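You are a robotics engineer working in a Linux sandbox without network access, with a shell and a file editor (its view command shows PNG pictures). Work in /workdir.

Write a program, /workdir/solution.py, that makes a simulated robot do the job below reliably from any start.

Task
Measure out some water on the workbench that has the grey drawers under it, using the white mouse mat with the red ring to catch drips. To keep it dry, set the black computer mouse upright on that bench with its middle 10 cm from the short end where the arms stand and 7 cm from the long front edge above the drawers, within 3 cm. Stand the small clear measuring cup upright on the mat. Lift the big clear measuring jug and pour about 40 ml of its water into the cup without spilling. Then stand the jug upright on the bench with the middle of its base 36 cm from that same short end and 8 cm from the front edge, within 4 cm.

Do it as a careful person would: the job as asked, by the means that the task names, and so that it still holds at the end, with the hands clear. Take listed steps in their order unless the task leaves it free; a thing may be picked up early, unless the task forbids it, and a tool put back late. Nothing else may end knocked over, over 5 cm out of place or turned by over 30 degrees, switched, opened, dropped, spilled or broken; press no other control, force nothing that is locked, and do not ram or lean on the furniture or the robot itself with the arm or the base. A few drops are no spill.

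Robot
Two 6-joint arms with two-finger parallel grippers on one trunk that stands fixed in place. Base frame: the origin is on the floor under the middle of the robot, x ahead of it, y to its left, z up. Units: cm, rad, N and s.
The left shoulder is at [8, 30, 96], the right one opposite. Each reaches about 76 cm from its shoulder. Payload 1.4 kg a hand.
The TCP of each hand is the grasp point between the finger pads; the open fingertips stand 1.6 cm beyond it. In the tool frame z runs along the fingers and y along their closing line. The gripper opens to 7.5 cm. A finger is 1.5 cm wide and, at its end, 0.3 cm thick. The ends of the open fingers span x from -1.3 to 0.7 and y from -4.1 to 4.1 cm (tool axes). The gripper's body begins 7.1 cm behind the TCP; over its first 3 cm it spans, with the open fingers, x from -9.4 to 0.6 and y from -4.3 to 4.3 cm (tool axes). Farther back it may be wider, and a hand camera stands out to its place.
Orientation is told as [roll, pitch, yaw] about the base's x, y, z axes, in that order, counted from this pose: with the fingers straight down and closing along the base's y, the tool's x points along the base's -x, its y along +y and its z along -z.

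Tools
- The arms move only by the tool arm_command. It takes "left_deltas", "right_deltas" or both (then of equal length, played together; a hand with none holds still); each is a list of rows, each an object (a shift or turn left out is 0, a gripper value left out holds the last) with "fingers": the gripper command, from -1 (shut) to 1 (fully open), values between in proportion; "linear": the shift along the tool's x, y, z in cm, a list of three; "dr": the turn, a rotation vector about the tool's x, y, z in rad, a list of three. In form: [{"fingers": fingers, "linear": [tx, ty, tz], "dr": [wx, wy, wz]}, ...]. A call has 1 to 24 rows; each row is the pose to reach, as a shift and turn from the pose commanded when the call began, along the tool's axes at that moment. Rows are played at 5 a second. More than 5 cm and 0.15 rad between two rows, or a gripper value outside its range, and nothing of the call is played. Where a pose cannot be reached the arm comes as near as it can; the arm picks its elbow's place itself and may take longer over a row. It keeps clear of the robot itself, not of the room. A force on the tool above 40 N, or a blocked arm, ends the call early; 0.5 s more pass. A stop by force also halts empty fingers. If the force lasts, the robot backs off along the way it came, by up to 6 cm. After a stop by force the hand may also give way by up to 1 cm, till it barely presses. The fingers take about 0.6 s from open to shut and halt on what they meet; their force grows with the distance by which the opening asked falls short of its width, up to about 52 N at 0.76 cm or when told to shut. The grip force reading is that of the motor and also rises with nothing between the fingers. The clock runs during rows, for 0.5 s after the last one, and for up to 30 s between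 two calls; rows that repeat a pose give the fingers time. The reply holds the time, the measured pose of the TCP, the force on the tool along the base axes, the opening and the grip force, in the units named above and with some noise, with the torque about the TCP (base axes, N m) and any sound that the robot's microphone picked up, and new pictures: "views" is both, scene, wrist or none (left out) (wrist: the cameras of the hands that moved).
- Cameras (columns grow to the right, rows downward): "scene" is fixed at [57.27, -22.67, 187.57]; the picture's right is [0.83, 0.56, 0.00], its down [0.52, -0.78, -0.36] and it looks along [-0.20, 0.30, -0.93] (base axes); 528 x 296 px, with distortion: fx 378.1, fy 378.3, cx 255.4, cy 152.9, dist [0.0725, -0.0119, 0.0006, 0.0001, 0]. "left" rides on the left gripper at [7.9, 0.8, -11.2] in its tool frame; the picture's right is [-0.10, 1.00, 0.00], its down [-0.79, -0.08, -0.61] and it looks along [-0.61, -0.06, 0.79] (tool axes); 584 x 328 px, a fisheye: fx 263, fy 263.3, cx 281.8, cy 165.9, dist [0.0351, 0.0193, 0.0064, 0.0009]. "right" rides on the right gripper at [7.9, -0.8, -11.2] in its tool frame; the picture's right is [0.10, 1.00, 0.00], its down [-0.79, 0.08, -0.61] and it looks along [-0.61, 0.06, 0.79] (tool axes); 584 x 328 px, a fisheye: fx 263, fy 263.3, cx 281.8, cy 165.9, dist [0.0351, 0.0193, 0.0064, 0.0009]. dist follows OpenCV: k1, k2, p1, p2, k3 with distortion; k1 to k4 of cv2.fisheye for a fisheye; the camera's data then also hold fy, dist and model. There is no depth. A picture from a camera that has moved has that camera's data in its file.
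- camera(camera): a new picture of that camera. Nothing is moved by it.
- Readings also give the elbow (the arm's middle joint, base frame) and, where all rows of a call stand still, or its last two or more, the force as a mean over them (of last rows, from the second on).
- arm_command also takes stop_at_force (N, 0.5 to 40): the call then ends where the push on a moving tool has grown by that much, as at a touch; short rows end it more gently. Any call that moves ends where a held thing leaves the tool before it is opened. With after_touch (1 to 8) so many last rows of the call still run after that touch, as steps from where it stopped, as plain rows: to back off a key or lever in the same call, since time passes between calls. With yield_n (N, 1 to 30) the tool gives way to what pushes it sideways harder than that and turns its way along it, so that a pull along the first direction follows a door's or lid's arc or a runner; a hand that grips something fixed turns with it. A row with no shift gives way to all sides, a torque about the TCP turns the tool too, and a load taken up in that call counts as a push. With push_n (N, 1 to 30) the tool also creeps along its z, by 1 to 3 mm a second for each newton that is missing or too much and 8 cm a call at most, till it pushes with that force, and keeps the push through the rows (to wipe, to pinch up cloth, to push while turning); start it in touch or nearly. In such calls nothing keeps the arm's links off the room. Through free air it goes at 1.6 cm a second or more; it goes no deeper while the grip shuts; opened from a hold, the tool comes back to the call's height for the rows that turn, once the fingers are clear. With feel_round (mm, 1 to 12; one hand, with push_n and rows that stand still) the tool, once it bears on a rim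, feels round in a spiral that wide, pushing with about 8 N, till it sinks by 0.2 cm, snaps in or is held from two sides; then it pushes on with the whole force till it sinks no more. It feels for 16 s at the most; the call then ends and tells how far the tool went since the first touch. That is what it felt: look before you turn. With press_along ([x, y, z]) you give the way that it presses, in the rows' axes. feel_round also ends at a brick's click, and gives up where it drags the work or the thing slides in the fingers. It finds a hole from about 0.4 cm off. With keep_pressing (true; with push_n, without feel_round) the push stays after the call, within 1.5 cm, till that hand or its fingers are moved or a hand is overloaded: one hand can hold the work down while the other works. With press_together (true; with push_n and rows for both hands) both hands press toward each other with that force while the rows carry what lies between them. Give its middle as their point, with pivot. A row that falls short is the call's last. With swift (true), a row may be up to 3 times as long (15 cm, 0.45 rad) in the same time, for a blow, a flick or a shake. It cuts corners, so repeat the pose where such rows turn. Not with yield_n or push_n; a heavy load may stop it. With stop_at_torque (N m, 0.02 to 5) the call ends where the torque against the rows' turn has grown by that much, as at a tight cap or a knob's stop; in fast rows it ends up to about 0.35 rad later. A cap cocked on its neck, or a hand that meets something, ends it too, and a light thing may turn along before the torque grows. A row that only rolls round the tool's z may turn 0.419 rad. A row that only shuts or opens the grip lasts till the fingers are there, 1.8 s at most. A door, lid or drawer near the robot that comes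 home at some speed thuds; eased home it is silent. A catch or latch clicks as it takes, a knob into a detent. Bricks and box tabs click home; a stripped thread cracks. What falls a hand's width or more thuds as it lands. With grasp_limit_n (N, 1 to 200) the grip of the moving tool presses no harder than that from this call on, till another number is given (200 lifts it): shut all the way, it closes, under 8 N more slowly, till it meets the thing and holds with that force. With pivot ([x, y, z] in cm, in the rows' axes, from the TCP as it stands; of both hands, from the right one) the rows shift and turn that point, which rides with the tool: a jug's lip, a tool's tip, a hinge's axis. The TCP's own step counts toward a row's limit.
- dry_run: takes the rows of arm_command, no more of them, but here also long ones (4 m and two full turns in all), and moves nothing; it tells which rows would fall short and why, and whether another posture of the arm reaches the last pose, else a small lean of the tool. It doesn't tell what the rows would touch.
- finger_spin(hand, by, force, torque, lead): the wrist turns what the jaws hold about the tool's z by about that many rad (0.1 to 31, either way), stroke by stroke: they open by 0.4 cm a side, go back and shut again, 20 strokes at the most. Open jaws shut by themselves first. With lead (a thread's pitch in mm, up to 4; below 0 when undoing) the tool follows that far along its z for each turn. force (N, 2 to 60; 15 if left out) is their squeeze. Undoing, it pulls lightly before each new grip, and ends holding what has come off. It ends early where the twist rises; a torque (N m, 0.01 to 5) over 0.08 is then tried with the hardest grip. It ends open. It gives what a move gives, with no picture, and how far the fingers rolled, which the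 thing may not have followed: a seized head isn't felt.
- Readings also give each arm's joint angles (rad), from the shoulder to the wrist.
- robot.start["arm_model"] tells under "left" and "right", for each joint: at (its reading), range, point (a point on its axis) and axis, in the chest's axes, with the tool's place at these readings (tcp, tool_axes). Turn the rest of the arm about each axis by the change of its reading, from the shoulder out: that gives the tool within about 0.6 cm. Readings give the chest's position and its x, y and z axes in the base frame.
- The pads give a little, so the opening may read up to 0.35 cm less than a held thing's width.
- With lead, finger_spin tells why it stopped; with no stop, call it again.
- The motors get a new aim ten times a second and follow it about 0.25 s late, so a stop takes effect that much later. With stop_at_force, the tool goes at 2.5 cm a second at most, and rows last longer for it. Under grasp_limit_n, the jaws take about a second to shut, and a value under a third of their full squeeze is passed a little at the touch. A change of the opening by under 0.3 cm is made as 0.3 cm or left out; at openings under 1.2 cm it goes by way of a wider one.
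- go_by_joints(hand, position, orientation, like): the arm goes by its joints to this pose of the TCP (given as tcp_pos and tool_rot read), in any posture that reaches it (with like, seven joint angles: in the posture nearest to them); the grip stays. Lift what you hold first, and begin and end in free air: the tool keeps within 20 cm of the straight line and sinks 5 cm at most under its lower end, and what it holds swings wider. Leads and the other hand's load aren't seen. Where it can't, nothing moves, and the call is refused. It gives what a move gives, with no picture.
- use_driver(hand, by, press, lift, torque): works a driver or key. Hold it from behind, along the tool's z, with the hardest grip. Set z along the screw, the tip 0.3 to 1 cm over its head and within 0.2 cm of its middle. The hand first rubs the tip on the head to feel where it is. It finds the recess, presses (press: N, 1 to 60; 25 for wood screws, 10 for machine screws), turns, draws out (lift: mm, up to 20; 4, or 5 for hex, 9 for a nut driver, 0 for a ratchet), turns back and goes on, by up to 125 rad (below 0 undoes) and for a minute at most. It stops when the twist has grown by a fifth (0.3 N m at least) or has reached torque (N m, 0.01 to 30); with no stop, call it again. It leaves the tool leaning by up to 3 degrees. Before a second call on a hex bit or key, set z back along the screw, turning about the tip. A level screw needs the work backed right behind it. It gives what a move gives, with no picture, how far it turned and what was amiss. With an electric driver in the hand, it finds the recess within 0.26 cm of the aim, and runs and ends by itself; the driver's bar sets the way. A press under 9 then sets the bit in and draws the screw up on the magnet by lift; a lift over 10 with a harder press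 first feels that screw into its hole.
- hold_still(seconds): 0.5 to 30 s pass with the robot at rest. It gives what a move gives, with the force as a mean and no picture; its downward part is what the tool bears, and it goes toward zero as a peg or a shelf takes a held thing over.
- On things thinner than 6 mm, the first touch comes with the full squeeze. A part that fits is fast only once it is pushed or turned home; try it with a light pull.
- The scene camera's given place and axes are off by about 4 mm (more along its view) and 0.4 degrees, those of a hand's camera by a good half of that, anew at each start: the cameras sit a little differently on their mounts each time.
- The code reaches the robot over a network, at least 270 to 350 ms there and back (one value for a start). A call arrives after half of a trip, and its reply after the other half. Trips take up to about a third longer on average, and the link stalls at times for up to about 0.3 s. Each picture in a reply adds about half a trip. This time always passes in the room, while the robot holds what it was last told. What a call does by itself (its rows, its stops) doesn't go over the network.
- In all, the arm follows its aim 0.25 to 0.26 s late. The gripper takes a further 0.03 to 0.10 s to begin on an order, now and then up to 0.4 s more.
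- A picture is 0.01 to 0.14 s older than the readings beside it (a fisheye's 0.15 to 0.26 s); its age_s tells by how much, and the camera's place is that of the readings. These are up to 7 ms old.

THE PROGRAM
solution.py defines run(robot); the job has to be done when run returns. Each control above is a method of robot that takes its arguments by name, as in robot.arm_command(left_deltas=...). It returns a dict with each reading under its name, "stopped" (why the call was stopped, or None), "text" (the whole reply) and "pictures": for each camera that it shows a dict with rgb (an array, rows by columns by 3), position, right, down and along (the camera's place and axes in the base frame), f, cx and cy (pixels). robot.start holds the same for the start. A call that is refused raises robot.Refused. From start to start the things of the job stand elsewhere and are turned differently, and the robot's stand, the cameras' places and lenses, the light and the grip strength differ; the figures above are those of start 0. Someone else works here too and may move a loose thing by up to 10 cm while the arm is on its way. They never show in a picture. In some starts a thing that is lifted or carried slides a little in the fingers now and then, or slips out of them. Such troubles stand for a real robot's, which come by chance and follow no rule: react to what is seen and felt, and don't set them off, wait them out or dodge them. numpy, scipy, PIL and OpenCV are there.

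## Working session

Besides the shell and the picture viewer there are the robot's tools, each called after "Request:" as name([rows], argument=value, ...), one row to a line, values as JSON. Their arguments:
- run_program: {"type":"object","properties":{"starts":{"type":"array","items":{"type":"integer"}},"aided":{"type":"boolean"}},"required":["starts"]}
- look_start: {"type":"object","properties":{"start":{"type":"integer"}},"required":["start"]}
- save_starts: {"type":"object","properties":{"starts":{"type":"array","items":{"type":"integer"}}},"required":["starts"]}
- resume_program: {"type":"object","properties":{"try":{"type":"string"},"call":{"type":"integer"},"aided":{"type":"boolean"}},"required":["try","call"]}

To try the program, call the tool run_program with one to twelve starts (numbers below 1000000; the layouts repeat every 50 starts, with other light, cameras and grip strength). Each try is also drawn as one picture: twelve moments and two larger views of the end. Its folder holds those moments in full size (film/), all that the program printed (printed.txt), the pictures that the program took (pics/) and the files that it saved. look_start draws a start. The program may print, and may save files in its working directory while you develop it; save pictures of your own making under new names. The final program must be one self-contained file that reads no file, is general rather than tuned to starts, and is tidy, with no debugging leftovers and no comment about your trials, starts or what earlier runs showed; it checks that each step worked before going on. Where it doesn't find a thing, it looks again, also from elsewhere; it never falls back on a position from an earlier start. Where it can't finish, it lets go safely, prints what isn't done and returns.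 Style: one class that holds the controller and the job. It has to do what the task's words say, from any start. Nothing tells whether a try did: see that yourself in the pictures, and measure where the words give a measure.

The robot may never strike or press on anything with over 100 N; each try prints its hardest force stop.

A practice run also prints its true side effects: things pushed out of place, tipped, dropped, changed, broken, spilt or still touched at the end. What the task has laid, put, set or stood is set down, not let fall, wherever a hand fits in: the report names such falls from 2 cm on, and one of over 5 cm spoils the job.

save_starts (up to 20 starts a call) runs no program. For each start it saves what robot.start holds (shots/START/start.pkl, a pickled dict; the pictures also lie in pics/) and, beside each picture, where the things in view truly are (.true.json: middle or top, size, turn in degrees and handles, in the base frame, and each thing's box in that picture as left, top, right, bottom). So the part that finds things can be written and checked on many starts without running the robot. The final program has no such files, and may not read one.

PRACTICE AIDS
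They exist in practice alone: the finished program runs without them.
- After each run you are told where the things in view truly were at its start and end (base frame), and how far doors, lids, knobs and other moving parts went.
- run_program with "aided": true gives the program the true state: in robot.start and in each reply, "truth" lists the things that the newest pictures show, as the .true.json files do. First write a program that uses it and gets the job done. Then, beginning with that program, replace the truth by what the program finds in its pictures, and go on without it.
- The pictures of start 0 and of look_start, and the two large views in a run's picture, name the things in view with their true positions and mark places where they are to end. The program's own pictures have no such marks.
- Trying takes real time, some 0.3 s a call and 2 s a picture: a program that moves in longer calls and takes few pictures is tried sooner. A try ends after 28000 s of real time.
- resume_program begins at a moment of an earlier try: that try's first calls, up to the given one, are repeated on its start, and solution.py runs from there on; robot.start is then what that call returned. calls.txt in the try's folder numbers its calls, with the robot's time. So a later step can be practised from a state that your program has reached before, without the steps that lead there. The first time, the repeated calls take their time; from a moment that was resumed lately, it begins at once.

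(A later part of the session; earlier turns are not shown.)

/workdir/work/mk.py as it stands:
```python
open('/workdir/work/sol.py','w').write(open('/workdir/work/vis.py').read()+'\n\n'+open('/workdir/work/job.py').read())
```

```bash
cd /workdir/work; wc -l vis.py job.py wrap.py mk.py; cat vis.py
```

```text
  323 vis.py
  659 job.py
   45 wrap.py
    1 mk.py
 1028 total
from types import SimpleNamespace

import cv2
import numpy as np
from scipy.optimize import least_squares
from scipy.spatial.transform import Rotation

DEG = np.pi / 180
UP = np.array([0.0, 0.0, 1.0])
BENCH_Z = 92.0
MAT_Z = BENCH_Z + 0.3
MAT_HALF = np.array([11.85, 9.35])
MAT = np.array([[x * MAT_HALF[0], y * MAT_HALF[1], 0] for x in (-1, 1) for y in (-1, 1)])
RING_RADIUS = 6.9


def rot(vector):
    return Rotation.from_rotvec(vector).as_matrix()


def rotvec(matrix):
    return Rotation.from_matrix(matrix).as_rotvec()


def heading(angle):
    return np.array([np.cos(angle), np.sin(angle), 0.0])


def bearing(vector):
    return np.arctan2(vector[1], vector[0])


def unit(vectors):
    return vectors / np.maximum(np.linalg.norm(vectors, axis=-1, keepdims=True), 1e-9)


def rings(sections, power=2.0, count=72):
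    """Points of a solid given as (half length, half width, height) sections, ellipses or fuller."""
    a = np.linspace(0, 2 * np.pi, count, endpoint=False)
    x, y = (np.sign(c) * abs(c) ** (2 / power) for c in (np.cos(a), np.sin(a)))
    return np.vstack([np.c_[rx * x, ry * y, np.full(count, z)] for rx, ry, z in sections])


def make_view(picture):
    rgb = picture["rgb"]
    axes = np.array([picture["right"], picture["down"], picture["along"]], float).T
    log = np.log(rgb.astype(np.float32) + 12)
    light = cv2.GaussianBlur(rgb.max(2).astype(np.float32), (0, 0), 1.0)
    return SimpleNamespace(
        rgb=rgb, log=log, p=np.array(picture["position"], float), R=Rotation.from_matrix(axes).as_matrix(),
        f=np.array([picture["f"], picture["fy"]]), c=np.array([picture["cx"], picture["cy"]]),
        k=np.array(picture["dist"], float), fisheye=picture["model"] == "fisheye",
        warmest=float(np.percentile((log[..., 0] - log[..., 2])[light > np.percentile(light, 60)], 85)),
        lit=light > 0.38 * np.percentile(light, 95))


def lens(view, d):
    """Pixel of each direction given in the camera's axes."""
    x, y, z, k = d[..., 0], d[..., 1], d[..., 2], view.k
    if view.fisheye:
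        r = np.hypot(x, y) + 1e-9
        t = np.arctan2(r, z)
        t2 = t * t
        g = t * (1 + t2 * (k[0] + t2 * (k[1] + t2 * (k[2] + t2 * k[3])))) / r
        a, b = x * g, y * g
    else:
        x, y = x / z, y / z
        r2 = np.minimum(x * x + y * y, 2.5)
        g = 1 + r2 * (k[0] + r2 * (k[1] + r2 * k[4]))
        a = x * g + 2 * k[2] * x * y + k[3] * (r2 + 2 * x * x)
        b = y * g + k[2] * (r2 + 2 * y * y) + 2 * k[3] * x * y
    return np.stack([a, b], -1) * view.f + view.c


def project(view, points):
    return lens(view, (points - view.p) @ view.R)


def sample(view, image, points, method=cv2.INTER_LINEAR):
    """The image's values where the view shows these points; NaN outside the picture."""
    uv = project(view, points).astype(np.float32).reshape(-1, points.shape[-2], 2)
    parts = [cv2.remap(image, uv[i:i + 30000], None, method, borderValue=(np.nan,) * 4)
             for i in range(0, len(uv), 30000)]
    return np.concatenate(parts).reshape(points.shape[:-1] + image.shape[2:])


def outline(view, cloud, count=96):
    """Evenly spaced points on a convex body's outline as the view sees it, and their outward normals."""
    rays = cloud - view.p
    ahead = unit(rays.mean(0))
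    across = unit(np.cross(ahead, [0.48, 0.6, 0.64]))
    flat = (rays / (rays @ ahead)[:, None]) @ np.array([across, np.cross(ahead, across)]).T
    hull = cv2.convexHull((1000 * flat).astype(np.float32), returnPoints=False)[:, 0]
    hull = np.r_[hull, hull[0]]
    run = np.r_[0, np.cumsum(np.linalg.norm(np.diff(flat[hull], axis=0), axis=1))]
    at = np.linspace(0, run[-1], count, endpoint=False)
    points = np.stack([np.interp(at, run, cloud[hull, i]) for i in range(3)], 1)
    normals = unit(np.cross(np.roll(points, -1, 0) - np.roll(points, 1, 0), points - view.p))
    return points, normals * np.sign(((points - cloud.mean(0)) * normals).sum(1, keepdims=True))


def tone(view, blur, clear):
    """Image that steps up by about 1 from a thing to its background.

    Clear things are darker and greyer than the wood and the mat; the other kind is black."""
    if clear:
        image = (view.log.mean(2) + np.minimum(view.log[..., 0] - view.log[..., 2], view.warmest)) / 0.2
        return np.where(view.lit, cv2.GaussianBlur(image, (0, 0), max(blur, 0.6)), np.nan).astype(np.float32)
    light = view.log.max(2)
    return cv2.GaussianBlur(np.clip((light - np.percentile(light, 90) + 1.15) / 0.6, 0, 1), (0, 0), max(blur, 0.6))


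def edge_score(view, image, cloud, shifts, reach, solid=False):
    """For each shift of the body, the share of its outline along which the image steps up outward."""
    points, normals = outline(view, cloud)
    moved = points + shifts[:, None]
    step = sample(view, image, moved + reach * normals) - sample(view, image, moved - reach * normals)
    step = np.clip(np.nan_to_num(step), -2, 2).reshape(len(shifts), 16, -1).mean(2)
    score = np.clip(step, -1, 1).mean(1)
    if solid:
        score -= np.nan_to_num(sample(view, image, moved - 0.35 * (points - points.mean(0)))).mean(1)
    return score


def grid(half, step):
    a = np.arange(-half, half + step / 2, step)
    return np.stack(np.meshgrid(a, a, [0.0]), -1).reshape(-1, 3)


def top_view(view, image, origin, angle, a, b):
    """The image laid flat at the origin's height: rows along `angle`, columns to the right of it."""
    return sample(view, image, origin + a[:, None, None] * heading(angle) + b[None, :, None] * heading(angle - 90 * DEG))


def find_mat(view):
    """How well a red ring fits, and the middle and the long axis of the white mat that bears it."""
    red = np.clip(view.log[..., 0] - view.log[..., 1] - 0.45, 0, 0.4) * view.lit * 2.5
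    a, b = np.arange(10, 100, 0.5), np.arange(-50, 50, 0.5)
    top = np.nan_to_num(top_view(view, red.astype(np.float32), MAT_Z * UP, 0, a, b))
    r = np.linalg.norm(grid(10, 0.5), axis=1).reshape(41, 41)
    ring = abs(r - RING_RADIUS) < 0.7
    rest = (abs(r - RING_RADIUS) > 1.6) & (r < 10)
    fit = cv2.filter2D(top, -1, ring / ring.sum() - rest / rest.sum())
    i, j = np.unravel_index(fit.argmax(), fit.shape)
    centre = np.array([a[i], -b[j], MAT_Z])
    colour = cv2.GaussianBlur(view.log[..., 0] - view.log[..., 2], (0, 0), 1.0) / 0.35
    angles = np.arange(-180, 0, 5) * DEG
    for half, step, reach in ((2.0, 0.5, 0.8), (0.6, 0.15, 0.35)):
        shifts = grid(half, step)
        scores = np.array([edge_score(view, colour, MAT @ rot(t * UP).T + centre, shifts, reach) for t in angles])
        k, n = np.unravel_index(scores.argmax(), scores.shape)
        centre, angle = centre + shifts[n], angles[k]
        angles = angle + np.arange(-4, 4.1, 1) * DEG
    return fit[i, j], centre, angle


def wood_likeness(view, mat):
    """Image that is near 1 where the picture looks like the bench round the mat."""
    log = cv2.GaussianBlur(view.log, (0, 0), 0.7)
    looks = np.dstack([log.mean(2) / 0.45, (log[..., 0] - log[..., 2]) / 0.3])
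    usual = np.nanmedian(sample(view, looks, mat + rings([(r, r, 0) for r in (16, 18, 20)])), 0)
    return np.exp(-((looks - usual) ** 2).sum(2)).astype(np.float32)


def find_bench(view, wood):
    """How well the top's outline fits, its corner between short end and front edge, and that edge's direction."""

    def best(angles, centre, half, step, reach):
        a = np.arange(-half - reach, half + 55, step)
        d = int(round(reach / step))
        n, short, long = int(2 * half / step) + d, int(35 / step), int(50 / step)
        found = []
        for angle in angles:
            top = top_view(view, wood, centre, angle, a, a)
            end = np.nan_to_num(np.roll(top, -d, 0) - np.roll(top, d, 0)).cumsum(1)
            front = np.nan_to_num(np.roll(top, -d, 1) - np.roll(top, d, 1)).cumsum(0)
            score = end[d:n, d + short:n + short] - end[d:n, d:n] + front[d + long:n + long, d:n] - front[d:n, d:n]
            i, j = np.unravel_index(score.argmax(), score.shape)
            corner = centre + a[i + d] * heading(angle) + a[j + d] * heading(angle - 90 * DEG)
            found.append((score[i, j] / (short + long), corner, angle))
        return max(found, key=lambda item: item[0])

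    _, corner, angle = best(np.arange(0, 91, 2) * DEG, np.array([25.0, 0.0, BENCH_Z]), 30, 0.5, 1.0)
    return best(angle + np.arange(-2, 2.1, 0.25) * DEG, corner, 1.5, 0.15, 0.45)


def pixel_rays(view):
    """The direction of every pixel of a fisheye picture, in the camera's axes."""
    h, w = view.rgb.shape[:2]
    a = (np.stack(np.meshgrid(np.arange(w), np.arange(h)), -1) - view.c) / view.f
    r = np.linalg.norm(a, axis=-1) + 1e-9
    t = np.linspace(0, 1.6, 400)
    t = np.interp(r, t * np.polyval(np.r_[view.k[::-1], 1], t * t), t)
    return np.dstack([a * (np.sin(t) / r)[..., None], np.cos(t)])


def grain(image, mask, blur):
    """The fine pattern of an image within a mask."""
    weight = mask.astype(np.float32)
    image = np.where(mask, image, 0).astype(np.float32)
    fine, coarse = (cv2.GaussianBlur(image, (0, 0), s) / (cv2.GaussianBlur(weight, (0, 0), s) + 1e-4) for s in (blur, 6))
    return np.clip((fine - coarse) * weight, -0.1, 0.1)


def match_patches(drawn, seen, usable, size, reach):
    """Rows of (x, y, x found, y found, likeness) for the patches of `drawn` that recur in `seen`."""
    seen = cv2.copyMakeBorder(seen, reach, reach, reach, reach, cv2.BORDER_CONSTANT)
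    found = []
    for y in range(size, drawn.shape[0] - size, size):
        for x in range(size + 6, drawn.shape[1] - size - 6, size):
            patch = np.s_[y - size:y + size + 1, x - size:x + size + 1]
            if not usable[y, x] or usable[patch].mean() < 0.6:
                continue
            near = seen[y - size:y + size + 1 + 2 * reach, x - size:x + size + 1 + 2 * reach]
            fit = cv2.matchTemplate(near, drawn[patch], cv2.TM_CCOEFF_NORMED)
            _, peak, _, (i, j) = cv2.minMaxLoc(fit)
            if peak > 0.45 and 0 < i < 2 * reach and 0 < j < 2 * reach:
                di, dj = ((a - b) / (2 * (a + b - 2 * peak) - 1e-9)
                          for a, b in ((fit[j, i - 1], fit[j, i + 1]), (fit[j - 1, i], fit[j + 1, i])))
                found.append((x, y, x + i - reach + di, y + j - reach + dj, peak))
    return np.array(found).reshape(-1, 5)


def register(view, scene, surface):
    """Correct a hand view's pose by the bench's pattern in the scene view; return the pose's information matrix."""
    rays, grey, pattern = pixel_rays(view), view.log.mean(2), scene.log.mean(2)
    pattern = np.where(scene.lit, pattern, np.nan).astype(np.float32)
    free = cv2.erode(view.lit.astype(np.uint8), np.ones((3, 3))) > 0
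    p, R = view.p, view.R
    prior = np.repeat([1 / 1.5 ** 2, 1 / 0.08 ** 2], 3)
    trial = SimpleNamespace(**vars(view))
    for reach, blur, size in ((36, 1.6, 20), (10, 1.3, 14), (4, 1.0, 12), (3, 1.0, 12)):
        points, usable = surface(trial.p, rays @ trial.R.T)
        drawn = sample(scene, pattern, points, cv2.INTER_CUBIC)
        usable &= np.isfinite(drawn)
        found = match_patches(grain(drawn, usable, 0.7 * blur), grain(grey, free, blur), usable, size, reach)
        if len(found) < 8:
            return None
        slip = found[:, 2:4] - found[:, :2]
        apart = np.linalg.norm(slip[:, None] - slip, axis=2)
        found = found[apart[((apart < 8) * found[:, 4] ** 2).sum(1).argmax()] < 16]
        world = points[found[:, 1].astype(int), found[:, 0].astype(int)]
        for spread in (30, 10, 5, 3, 2, 2) if reach > 10 else (4, 2, 1, 1, 1):
            uv = project(trial, world)
            error = found[:, 2:4] - uv
            nudged = [lens(view, (world - trial.p - 1e-4 * e[:3]) @ rot(1e-4 * e[3:]) @ trial.R) for e in np.eye(6)]
            jacobian = (np.stack(nudged, -1) - uv[..., None]) / 1e-4
            weight = found[:, 4] ** 2 / (1 + (error ** 2).sum(1) / spread ** 2)
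            information = np.einsum("n,nki,nkj->ij", weight, jacobian, jacobian) + np.diag(prior)
            pull = np.einsum("n,nki,nk->i", weight, jacobian, error) - prior * np.r_[trial.p - p, rotvec(trial.R @ R.T)]
            step = np.linalg.solve(information, pull)
            trial.p, trial.R = trial.p + step[:3], rot(step[3:]) @ trial.R
    view.agree = int((np.linalg.norm(error, axis=1) < 1.2).sum())
    if view.agree < 25:
        return None
    view.p, view.R = trial.p, trial.R
    return information


def search(views, cloud, centre, half, step, angles=(0.0,), clear=True, allowed=None):
    """Best (score, place, angle) of a body standing within `half` of `centre`, by its outline in all views."""
    reach = max(0.25, 0.9 * step)
    images = [tone(v, 0.5 * reach * v.f[0] / np.linalg.norm(v.p - centre), clear) for v in views]
    places = centre + grid(half, step)
    if allowed is not None:
        places = places[allowed(places)]
    tiles = np.round((places - centre) / 9) @ [1000, 1, 0]
    best = (-1.0, centre, angles[0])
    for tile in np.unique(tiles):
        batch = places[tiles == tile]
        middle = batch.mean(0)
        for angle in angles:
            body = cloud @ rot(angle * UP).T + middle
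            scores = np.mean([edge_score(v, im, body, batch - middle, reach, not clear) for v, im in zip(views, images)], 0)
            if scores.max() > best[0]:
                best = (scores.max(), batch[scores.argmax()], angle)
    return best


MOUSE = rings([(5.0, 2.7, 0.0), (5.2, 2.9, 1.1), (4.5, 2.8, 1.9), (3.5, 2.3, 2.7), (2.4, 1.6, 3.3), (1.0, 0.7, 3.7)], 2.5)
CUP = rings([(2.5, 2.5, 0.0), (3.0, 3.0, 5.0)])
JUG = rings([(5.0, 5.0, 0.0), (6.0, 6.0, 14.5)])


FINGERS = np.array([[x, side * thick, z] for z, thick, top in ((1.6, 0.17, -1.3), (-1.0, 0.6, -3.5))
                    for x in (top, 0.7) for side in (-1, 1)])
FINGERTIP = np.array([0.7, 0.0, 1.6])


def find_fingertip(view):
    """For a view placed in the tool's frame: how well the shut fingers fit, and the direction of their tip."""
    shifts = grid(1.2, 0.04)[:, ::-1]
    scores = edge_score(view, tone(view, 0.6, False), FINGERS, shifts, 0.12)
    return scores.max(), unit((FINGERTIP + shifts[scores.argmax()] - view.p) @ view.R)


def jug_radius(height):
    return 5.0 + height / 14.5


def water_disc(level):
    return rings([(jug_radius(level) - 0.15, jug_radius(level) - 0.15, level)])


def handle_scores(view, axis, angles):
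    """For each direction of the jug's handle, how clearly the view shows the two sides of its bar there."""
    bars = axis + HANDLE_REACH * np.stack([np.cos(angles), np.sin(angles), 0 * angles], 1)
    across = unit(np.cross(bars - view.p, UP))
    radial = (across * unit(bars - axis)).sum(1)
    half = np.hypot(0.68 * radial, 1.1 * np.sqrt(1 - radial ** 2))[:, None]
    image = tone(view, 0.6, True)
    heights = np.linspace(3.6, 11.6, 48)[:, None] * UP

    def column(offset):
        return sample(view, image, (bars + offset * across)[:, None] + heights)

    sides = [np.clip(np.nan_to_num(column(s * (half + 0.2)) - column(s * (half - 0.17))), -0.6, 0.6).mean(1)
             for s in (-1, 1)]
    beside = abs(((bars - axis) * across).sum(1)) > 7.0
    return np.where(beside, np.minimum(*sides) + 0.25 * (sides[0] + sides[1]), 0)


HANDLE_REACH = 9.5
```

```bash
cd /workdir/work; cat wrap.py mk.py
```

```text
import pickle,traceback,time,numpy as np,sol
from types import SimpleNamespace
np.set_printoptions(precision=2,suppress=True,linewidth=250)
class Proxy:
    """logs calls; replays the first n calls from an earlier log"""
    def __init__(s,robot,old=None,n=0):
        s.r=robot; s.old=old; s.n=n; s.calls=[]; s.start=old['start'] if old else robot.start
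        s.Refused=getattr(robot,'Refused',RuntimeError)
    def __getattr__(s,name):
        def f(**kw):
            k=len(s.calls)
            if k<s.n:
                assert s.old['calls'][k][0]==name,(k,name,s.old['calls'][k][0]); rep=s.old['calls'][k][2]
            elif s.r is None: raise StopIteration
            else: rep=getattr(s.r,name)(**kw)
            s.calls.append((name,kw,rep)); return rep
        return f
def isview(x): return isinstance(x,SimpleNamespace) and hasattr(x,'rgb')
def strip(x):
    if isview(x): return SimpleNamespace(**{k:v for k,v in vars(x).items() if k not in('log','lit')})
    if isinstance(x,(list,tuple)): return type(x)(strip(y) for y in x)
    if isinstance(x,SimpleNamespace): return SimpleNamespace(**vars(x))
    return x
def fmt(x):
    if isview(x): return ''
    if isinstance(x,(list,tuple)): return ' '.join(fmt(y) for y in x)
    if isinstance(x,SimpleNamespace): return ''
    if isinstance(x,np.ndarray) and x.ndim>1: return ''
    if isinstance(x,(float,np.floating)): return f'{x:.2f}'
    return str(x)
def go(robot,old=None,n=0,cls=None,save=True):
    if old: old=pickle.load(open(f'/workdir/runs/{old}/log.pkl','rb'))
    P=Proxy(robot,old,n); notes=[]; lines=[]
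    class J(cls or sol.Job):
        def note(s,*a):
            notes.append((len(P.calls),)+strip(a))
            if a[0]!='errors': lines.append(f"{len(P.calls)} t{s.reply.get('time',0):.0f} "+fmt(a))
    j=None
    try: j=J(P); j.run()
    except StopIteration: pass
    except Exception: lines.append(traceback.format_exc()); print(lines[-1][-150:])
    if save:
        open('notes.txt','w').write('\n'.join(lines)+'\n')
        pickle.dump(dict(start=P.start,calls=P.calls,notes=notes),open('log.pkl','wb'))
    return j,notes,lines
open('/workdir/work/sol.py','w').write(open('/workdir/work/vis.py').read()+'\n\n'+open('/workdir/work/job.py').read())
```

```bash
cd /workdir/work; sed -n 1,330p job.py
```

```text
class Trouble(Exception):
    """A step did not work."""


def tool_axes(azimuth, pitch):
    """Tool pose whose fingers lean from straight down by `pitch` toward `azimuth` and close level."""
    return rot(azimuth * UP) @ rot([0, -pitch, 0]) @ FINGERS_DOWN


def jug_axes(spout, tilt):
    return rot(spout * UP) @ rot([0, tilt, 0])


def wrap(angle):
    return (angle + np.pi) % (2 * np.pi) - np.pi


def forward(arm, q):
    """The TCP's place and axes at these joint angles, and the Jacobian there."""
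    turns = Rotation.from_rotvec(arm.axes * (q - arm.at)[:, None]).as_matrix()
    R, t, points, axes = np.eye(3), np.zeros(3), [], []
    for point, axis, turn in zip(arm.points, arm.axes, turns):
        points.append(R @ point + t)
        axes.append(R @ axis)
        t, R = t + R @ (point - turn @ point), R @ turn
    p = R @ arm.tcp + t
    return p, R @ arm.tool, np.vstack([np.cross(axes, p - np.array(points)).T, np.transpose(axes)])


def inverse(arm, p, R, q):
    """Joint angles for a pose, found from `q`, and by how much they miss it."""
    scale = np.repeat([1.0, 20.0], 3)
    for _ in range(60):
        at, axes, jacobian = forward(arm, q)
        error = scale * np.r_[p - at, rotvec(R @ axes.T)]
        if np.linalg.norm(error) < 0.003:
            break
        jacobian = scale[:, None] * jacobian
        step = np.linalg.solve(jacobian.T @ jacobian + np.eye(6), jacobian.T @ error)
        q = np.clip(q + step * min(1, 0.4 / (abs(step).max() + 1e-9)), arm.low, arm.high)
    return q, np.linalg.norm(error)


def jug_water(volume, R):
    """For the jug turned by R: the middle of its water, and how far the lip stands above the surface."""
    height = JUG_CELLS @ R[2]
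    level = np.partition(height, int(volume / JUG_CELL))[int(volume / JUG_CELL)]
    return JUG_CELLS[height <= level].mean(0), JUG_LIP @ R[2] - level


def jug_cells():
    cells = np.random.default_rng(0).uniform([-6, -6, 0.25], [6, 6, 14.5], (60000, 3))
    return cells[np.hypot(cells[:, 0], cells[:, 1]) < jug_radius(cells[:, 2]) - 0.15], 144 * 14.25 / len(cells)


FINGERS_DOWN = np.diag([-1.0, 1.0, -1.0])
JOINTS = [0, 1, 3, 4, 5, 6]
STIFFNESS = np.array([8000, 8000, 8000, 1000, 1000, 1000])
ERROR_SPREAD = np.r_[np.array([0.6, 0.7, 0.5, 2.8, 1.6, 1.7]) * DEG, 0.6, 0.6, 0.15, [0.2] * 3, [0.28 * DEG] * 3]
CAMERA_CORNER = np.array([9.4, 0.0, -12.0])
JUG_LIP = np.array([7.15, 0.0, 14.5])
JUG_CELLS, JUG_CELL = jug_cells()
JUG_WEIGHT = 1.8
WANTED_ML = 40.0
STREAM_LAG = 1.6
MOUSE_GOAL = (10.0, 5.7)
JUG_GOAL = (36.0, 7.1)


def cup_volume(level):
    """Millilitres in the cup when the water stands this high above its foot."""
    depth = max(level - 0.2, 0.0)
    low, high = 2.4, 2.4 + 0.1 * depth
    return np.pi * depth * (low * low + low * high + high * high) / 3


def water_level(view, empty, cup):
    """The height on the cup's far wall up to which the view differs from that of the empty cup."""
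    before, now = (cv2.GaussianBlur(v.log, (0, 0), 0.7) for v in (empty, view))
    ahead = rot(bearing(cup - empty.p) * UP)
    still = rings([(r, r, 0) for r in np.arange(4.0, 9.1, 0.25)], count=90)
    still = cup + still[(still[:, 0] < 0) | (abs(still[:, 1]) > 4.5)] @ ahead.T
    reference = sample(empty, before, still)
    still, reference = (x[np.nan_to_num(reference[:, 0]) > 4.2] for x in (still, reference))
    centre = view.c

    def misfit(x):
        view.c = centre + x[:2]
        return np.nan_to_num(sample(view, now, still) - reference - x[2:]).ravel()

    def slopes(x):
        return np.transpose([(misfit(x + 0.3 * e) - misfit(x - 0.3 * e)) / 0.6 for e in np.eye(5)])

    x = least_squares(misfit, np.zeros(5), slopes, loss="cauchy", f_scale=0.04, max_nfev=6).x
    view.c = centre + x[:2]
    heights = np.arange(0, 3.8, 0.04)
    around = np.array([heading(a) for a in np.linspace(-50, 50, 31) * DEG]) @ ahead.T
    wall = cup + (2.4 + 0.1 * heights)[:, None, None] * around + heights[:, None, None] * UP
    change = sample(view, now, wall) - sample(empty, before, wall) - x[2:]
    share = np.clip((np.linalg.norm(np.nan_to_num(change), axis=2) - 0.05) / 0.08, 0, 1).mean(1)
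    return heights[np.cumsum(share - 0.4).argmax()], share, x


class Job:
    def __init__(self, robot):
        self.robot = robot
        self.reply = robot.start
        self.left, self.right = (self.make_arm(name) for name in ("left", "right"))
        self.scene = make_view(robot.start["pictures"]["scene"])

    def note(self, *things):
        pass

    # ---- arms ----

    def make_arm(self, name):
        start = self.robot.start
        model, chest = start["arm_model"][name], np.array(start["chest position"])
        limits = np.array(model["range"])[JOINTS]
        arm = SimpleNamespace(
            name=name, at=np.array(model["at"])[JOINTS], low=limits[:, 0], high=limits[:, 1],
            points=np.array(model["point"])[JOINTS] + chest, axes=unit(np.array(model["axis"])[JOINTS]),
            tcp=np.array(model["tcp"]) + chest, tool=Rotation.from_matrix(np.transpose(model["tool_axes"])).as_matrix(),
            errors=np.zeros(15), sightings=[], tip=(0.3, None), trim=np.zeros(6), fingers=1.0, load=None)
        arm.goal = self.joints(arm)
        arm.command = p, R = forward(arm, arm.goal)[:2]
        camera = make_view(start["pictures"][name])
        arm.mount = (camera.p - p) @ R, R.T @ camera.R
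        arm.rest = np.array([30.0, arm.points[0, 1], 106.0]), tool_axes(0, 25 * DEG)
        return arm

    def joints(self, arm):
        return np.array(self.reply[arm.name + "_joint angles"])[JOINTS]

    def gap(self, arm):
        return self.reply[arm.name + "_finger_gap"]

    def pose(self, arm, q=None, errors=None):
        """Where the TCP truly is at these joint readings (the latest, if none are given)."""
        errors = arm.errors if errors is None else errors
        p, R, _ = forward(arm, (self.joints(arm) if q is None else q) + errors[:6])
        return p + errors[6:9], R

    def camera_pose(self, arm, q, errors):
        p, R = self.pose(arm, q, errors)
        return p + R @ (arm.mount[0] + errors[9:12]), R @ rot(errors[12:]) @ arm.mount[1]

    def solve(self, arm, p, R, near):
        """The joint readings at which the TCP truly has this pose, and by how much they miss it."""
        q, miss = inverse(arm, p - arm.errors[6:9], R, near + arm.errors[:6])
        return q - arm.errors[:6], miss

    def slack(self, arm, poses):
        """How far the joints stay from their limits over these poses; below 0 if one is out of reach."""
        q, least = arm.at, np.inf
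        for p, R in poses:
            q, miss = self.solve(arm, p, R, q)
            least = min(least, (q - arm.low).min(), (arm.high - q).min(), 0.5 * q[2] - 0.1, 1 - 10 * miss)
        return least

    def sag(self, arm, q):
        """What must be added to the joints' aims to bear the jug."""
        if arm.load is None:
            return np.zeros(6)
        _, R, jacobian = forward(arm, q + arm.errors[:6])
        load = arm.load
        middle, _ = jug_water(load.volume, R @ load.R)
        water = 0.00981 * load.volume
        moment = R @ (water * (load.p + load.R @ middle) + JUG_WEIGHT * (load.p + load.R @ [-0.8, 0, 6.5]))
        return jacobian.T @ np.r_[(water + JUG_WEIGHT) * UP, np.cross(moment, UP)] / STIFFNESS

    def send(self, arm, aims, **options):
        """Play these joint aims as rows, with more put between where they lie far apart."""
        poses, (p0, R0) = [], arm.command
        for q in aims:
            p, R, _ = forward(arm, q)
            turn = rotvec(R0.T @ R)
            n = int(max(np.linalg.norm(p - p0) / 4.8, np.linalg.norm(turn) / 0.14)) + 1
            poses += [(p0 + (p - p0) * k / n, R0 @ rot(turn * k / n)) for k in range(1, n + 1)]
            p0, R0 = p, R
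        while poses:
            part, poses, (p0, R0) = poses[:24], poses[24:], arm.command
            rows = [{"fingers": arm.fingers, "linear": ((p - p0) @ R0).tolist(), "dr": rotvec(R0.T @ R).tolist()}
                    for p, R in part]
            extras = {k: v for k, v in options.items() if k != "views" or not poses}
            self.reply = self.robot.arm_command(**{arm.name + "_deltas": rows}, **extras)
            arm.command = part[-1]
            if self.reply["stopped"]:
                arm.goal = self.joints(arm)
                arm.command = forward(arm, arm.goal)[:2]
                raise Trouble(f"the {arm.name} arm was stopped: {self.reply['stopped']}")

    def follow(self, arm, poses, still=0, **options):
        aims = []
        for p, R in poses:
            arm.goal, _ = self.solve(arm, p, R, arm.goal)
            aims.append(arm.goal + self.sag(arm, arm.goal) + arm.trim)
        self.send(arm, aims + aims[-1:] * still, **options)

    def move(self, arm, p, R=None, step=3.5, turn=0.12, **options):
        """Go in a straight line, starting and ending softly."""
        p0, R0 = self.pose(arm, arm.goal)
        change = np.zeros(3) if R is None else rotvec(R0.T @ R)
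        n = int(1.3 * max(np.linalg.norm(p - p0) / step, np.linalg.norm(change) / turn)) + 1
        shares = np.arange(1, n + 1) / n
        shares = shares - 0.3 * np.sin(2 * np.pi * shares) / (2 * np.pi)
        self.follow(arm, [(p0 + (p - p0) * s, R0 @ rot(change * s)) for s in shares], **options)

    def travel(self, arm, p, R):
        """A longer move of the empty hand."""
        arm.trim = np.zeros(6)
        self.move(arm, p, R)

    def hold(self, arm, rows=1, **options):
        self.send(arm, [arm.goal + self.sag(arm, arm.goal) + arm.trim] * rows, **options)

    def settle(self, arm, within=0.2, tries=3):
        """Make up for what friction and load keep the hand short of its goal."""
        for _ in range(tries):
            (p, R), (goal, axes) = self.pose(arm), self.pose(arm, arm.goal)
            if np.linalg.norm(p - goal) < within and np.linalg.norm(rotvec(R @ axes.T)) < 0.08 * within:
                return
            lag = arm.goal - self.joints(arm)
            arm.trim = arm.trim + 0.9 * lag / max(abs(lag).max() / 0.1, 1)
            self.hold(arm, 2)

    def grip(self, arm, opening, force=200):
        arm.fingers = opening / 3.75 - 1
        self.hold(arm, 7 if opening == 0 else 4, grasp_limit_n=force)

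    def lower(self, arm, p, R):
        """Go down toward this pose till the hand is there or what it holds bears it."""
        self.move(arm, p, R, step=0.4)
        z, idle = self.pose(arm)[0][2], 0
        while z > p[2] and idle < 2:
            self.move(arm, self.pose(arm, arm.goal)[0] - 0.35 * UP)
            before, z = z, self.pose(arm)[0][2]
            idle = idle + 1 if before - z < 0.1 else 0
        if idle:
            self.move(arm, self.pose(arm, arm.goal)[0] + 0.35 * idle * UP)

    def park(self, arm):
        """Go to the resting pose, and command it anew in case a row has fallen short."""
        self.travel(arm, *arm.rest)
        p, R = arm.command
        angles = Rotation.from_matrix(R @ FINGERS_DOWN).as_euler("xyz")
        self.reply = self.robot.go_by_joints(hand=arm.name, position=p.tolist(), orientation=angles.tolist(),
                                             like=list(self.reply[arm.name + "_joint angles"]))

    # ---- seeing ----

    def survey(self):
        """Find the mat and the bench in the scene view, which then serves as the map for the hand cameras."""
        fit, mat, angle = find_mat(self.scene)
        if fit < 0.4:
            raise Trouble("the mat was not found")
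        self.mat, self.mat_angle = mat, angle
        self.wood = wood_likeness(self.scene, mat)
        fit, self.corner, self.front = find_bench(self.scene, self.wood)
        if fit < 0.2:
            raise Trouble("the bench's edges were not found")
        self.map = self.scene

    def bench_point(self, along, inward):
        return self.corner + along * heading(self.front) + inward * heading(self.front - 90 * DEG)

    def on_bench(self, points, margin=2.0):
        offset = (points - self.corner) @ rot(self.front * UP)
        return (offset[..., 0] > margin) & (-offset[..., 1] > margin) & (-offset[..., 1] < 45)

    def on_mat(self, points, margin=0.0):
        return (abs(((points - self.mat) @ rot(self.mat_angle * UP))[..., :2]) < MAT_HALF - margin).all(-1)

    def floor(self, point):
        return np.r_[point[:2], MAT_Z if self.on_mat(point) else BENCH_Z]

    def surface(self, eye, rays):
        """Where these rays meet the mat or the bench, and which of them do."""
        run = rays / np.minimum(rays[..., 2:], -1e-3)
        high, low = eye + run * (MAT_Z - eye[2]), eye + run * (BENCH_Z - eye[2])
        points = np.where(self.on_mat(high)[..., None], high, low)
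        return points, (rays[..., 2] < -0.12) & (np.linalg.norm(points - eye, axis=-1) < 70) & self.on_bench(points, 0.7)

    def look_scene(self):
        self.scene = make_view(self.robot.camera(camera="scene")["pictures"]["scene"])
        return self.scene

    def look(self, arm, learn=True):
        """A view from a hand, placed by the bench's pattern; each such view also calibrates the arm."""
        self.hold(arm, 2, views="wrist")
        view, q = make_view(self.reply["pictures"][arm.name]), self.joints(arm)
        if self.gap(arm) < 0.2:
            view.p, view.R = arm.mount
            arm.tip = max(arm.tip, find_fingertip(view), key=lambda found: found[0])
            self.note("tip", arm.name, *find_fingertip(view))
        view.p, view.R = guess = self.camera_pose(arm, q, arm.errors)
        information = register(view, self.map, self.surface) if learn else None
        self.note("look", arm.name, getattr(view, "agree", None), view.p - guess[0], rotvec(view.R @ guess[1].T) / DEG, view)
        if information is not None:
            spread = 2.5 * np.linalg.inv(information) + np.diag(np.repeat([0.05, 0.001], 3) ** 2)
            arm.sightings.append((q, view.p, view.R, np.linalg.inv(np.linalg.cholesky(spread))))
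            self.calibrate(arm)
        return view

    def calibrate(self, arm):
        """Fit the joints' offsets, the map's shift and the camera's mount to all placed views of this hand."""
        def misfit(scaled):
            parts, errors = [scaled], scaled * ERROR_SPREAD
            if arm.tip[1] is not None:
                tip = unit((FINGERTIP - arm.mount[0] - errors[9:12]) @ rot(errors[12:]) @ arm.mount[1])
                parts.append((tip - arm.tip[1]) / 0.004)
            for q, p, R, weight in arm.sightings:
                eye, axes = self.camera_pose(arm, q, errors)
                parts.append(weight @ np.r_[p - eye, rotvec(R @ axes.T)])
            return np.concatenate(parts)

        arm.errors = least_squares(misfit, arm.errors / ERROR_SPREAD, loss="soft_l1", f_scale=3, max_nfev=12).x * ERROR_SPREAD
        self.note("errors", arm.name, arm.errors)

    def eye_pose(self, arm, target, azimuth, distance, height, pitch, aside=0.0):
        """Pose that puts the hand's camera before a target, with the fingers turned aside by an angle."""
        R = tool_axes(azimuth + aside, pitch)
        eye = np.r_[(target - distance * heading(azimuth))[:2], BENCH_Z + height]
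        return eye - R @ arm.mount[0], R

    def look_at(self, arm, target, azimuth, distance, height, pitch, aside=0.0):
        """Look at a target from about this pose; the fingers may lean more, or turn toward the arm's line."""
        inward = np.sign(wrap(bearing(target - arm.points[0]) - azimuth - aside))
        for lean, turn in sorted(np.ndindex(6, 4), key=sum):
            pose = self.eye_pose(arm, target, azimuth, distance, height, pitch + 5 * DEG * lean, aside + 7 * DEG * inward * turn)
```

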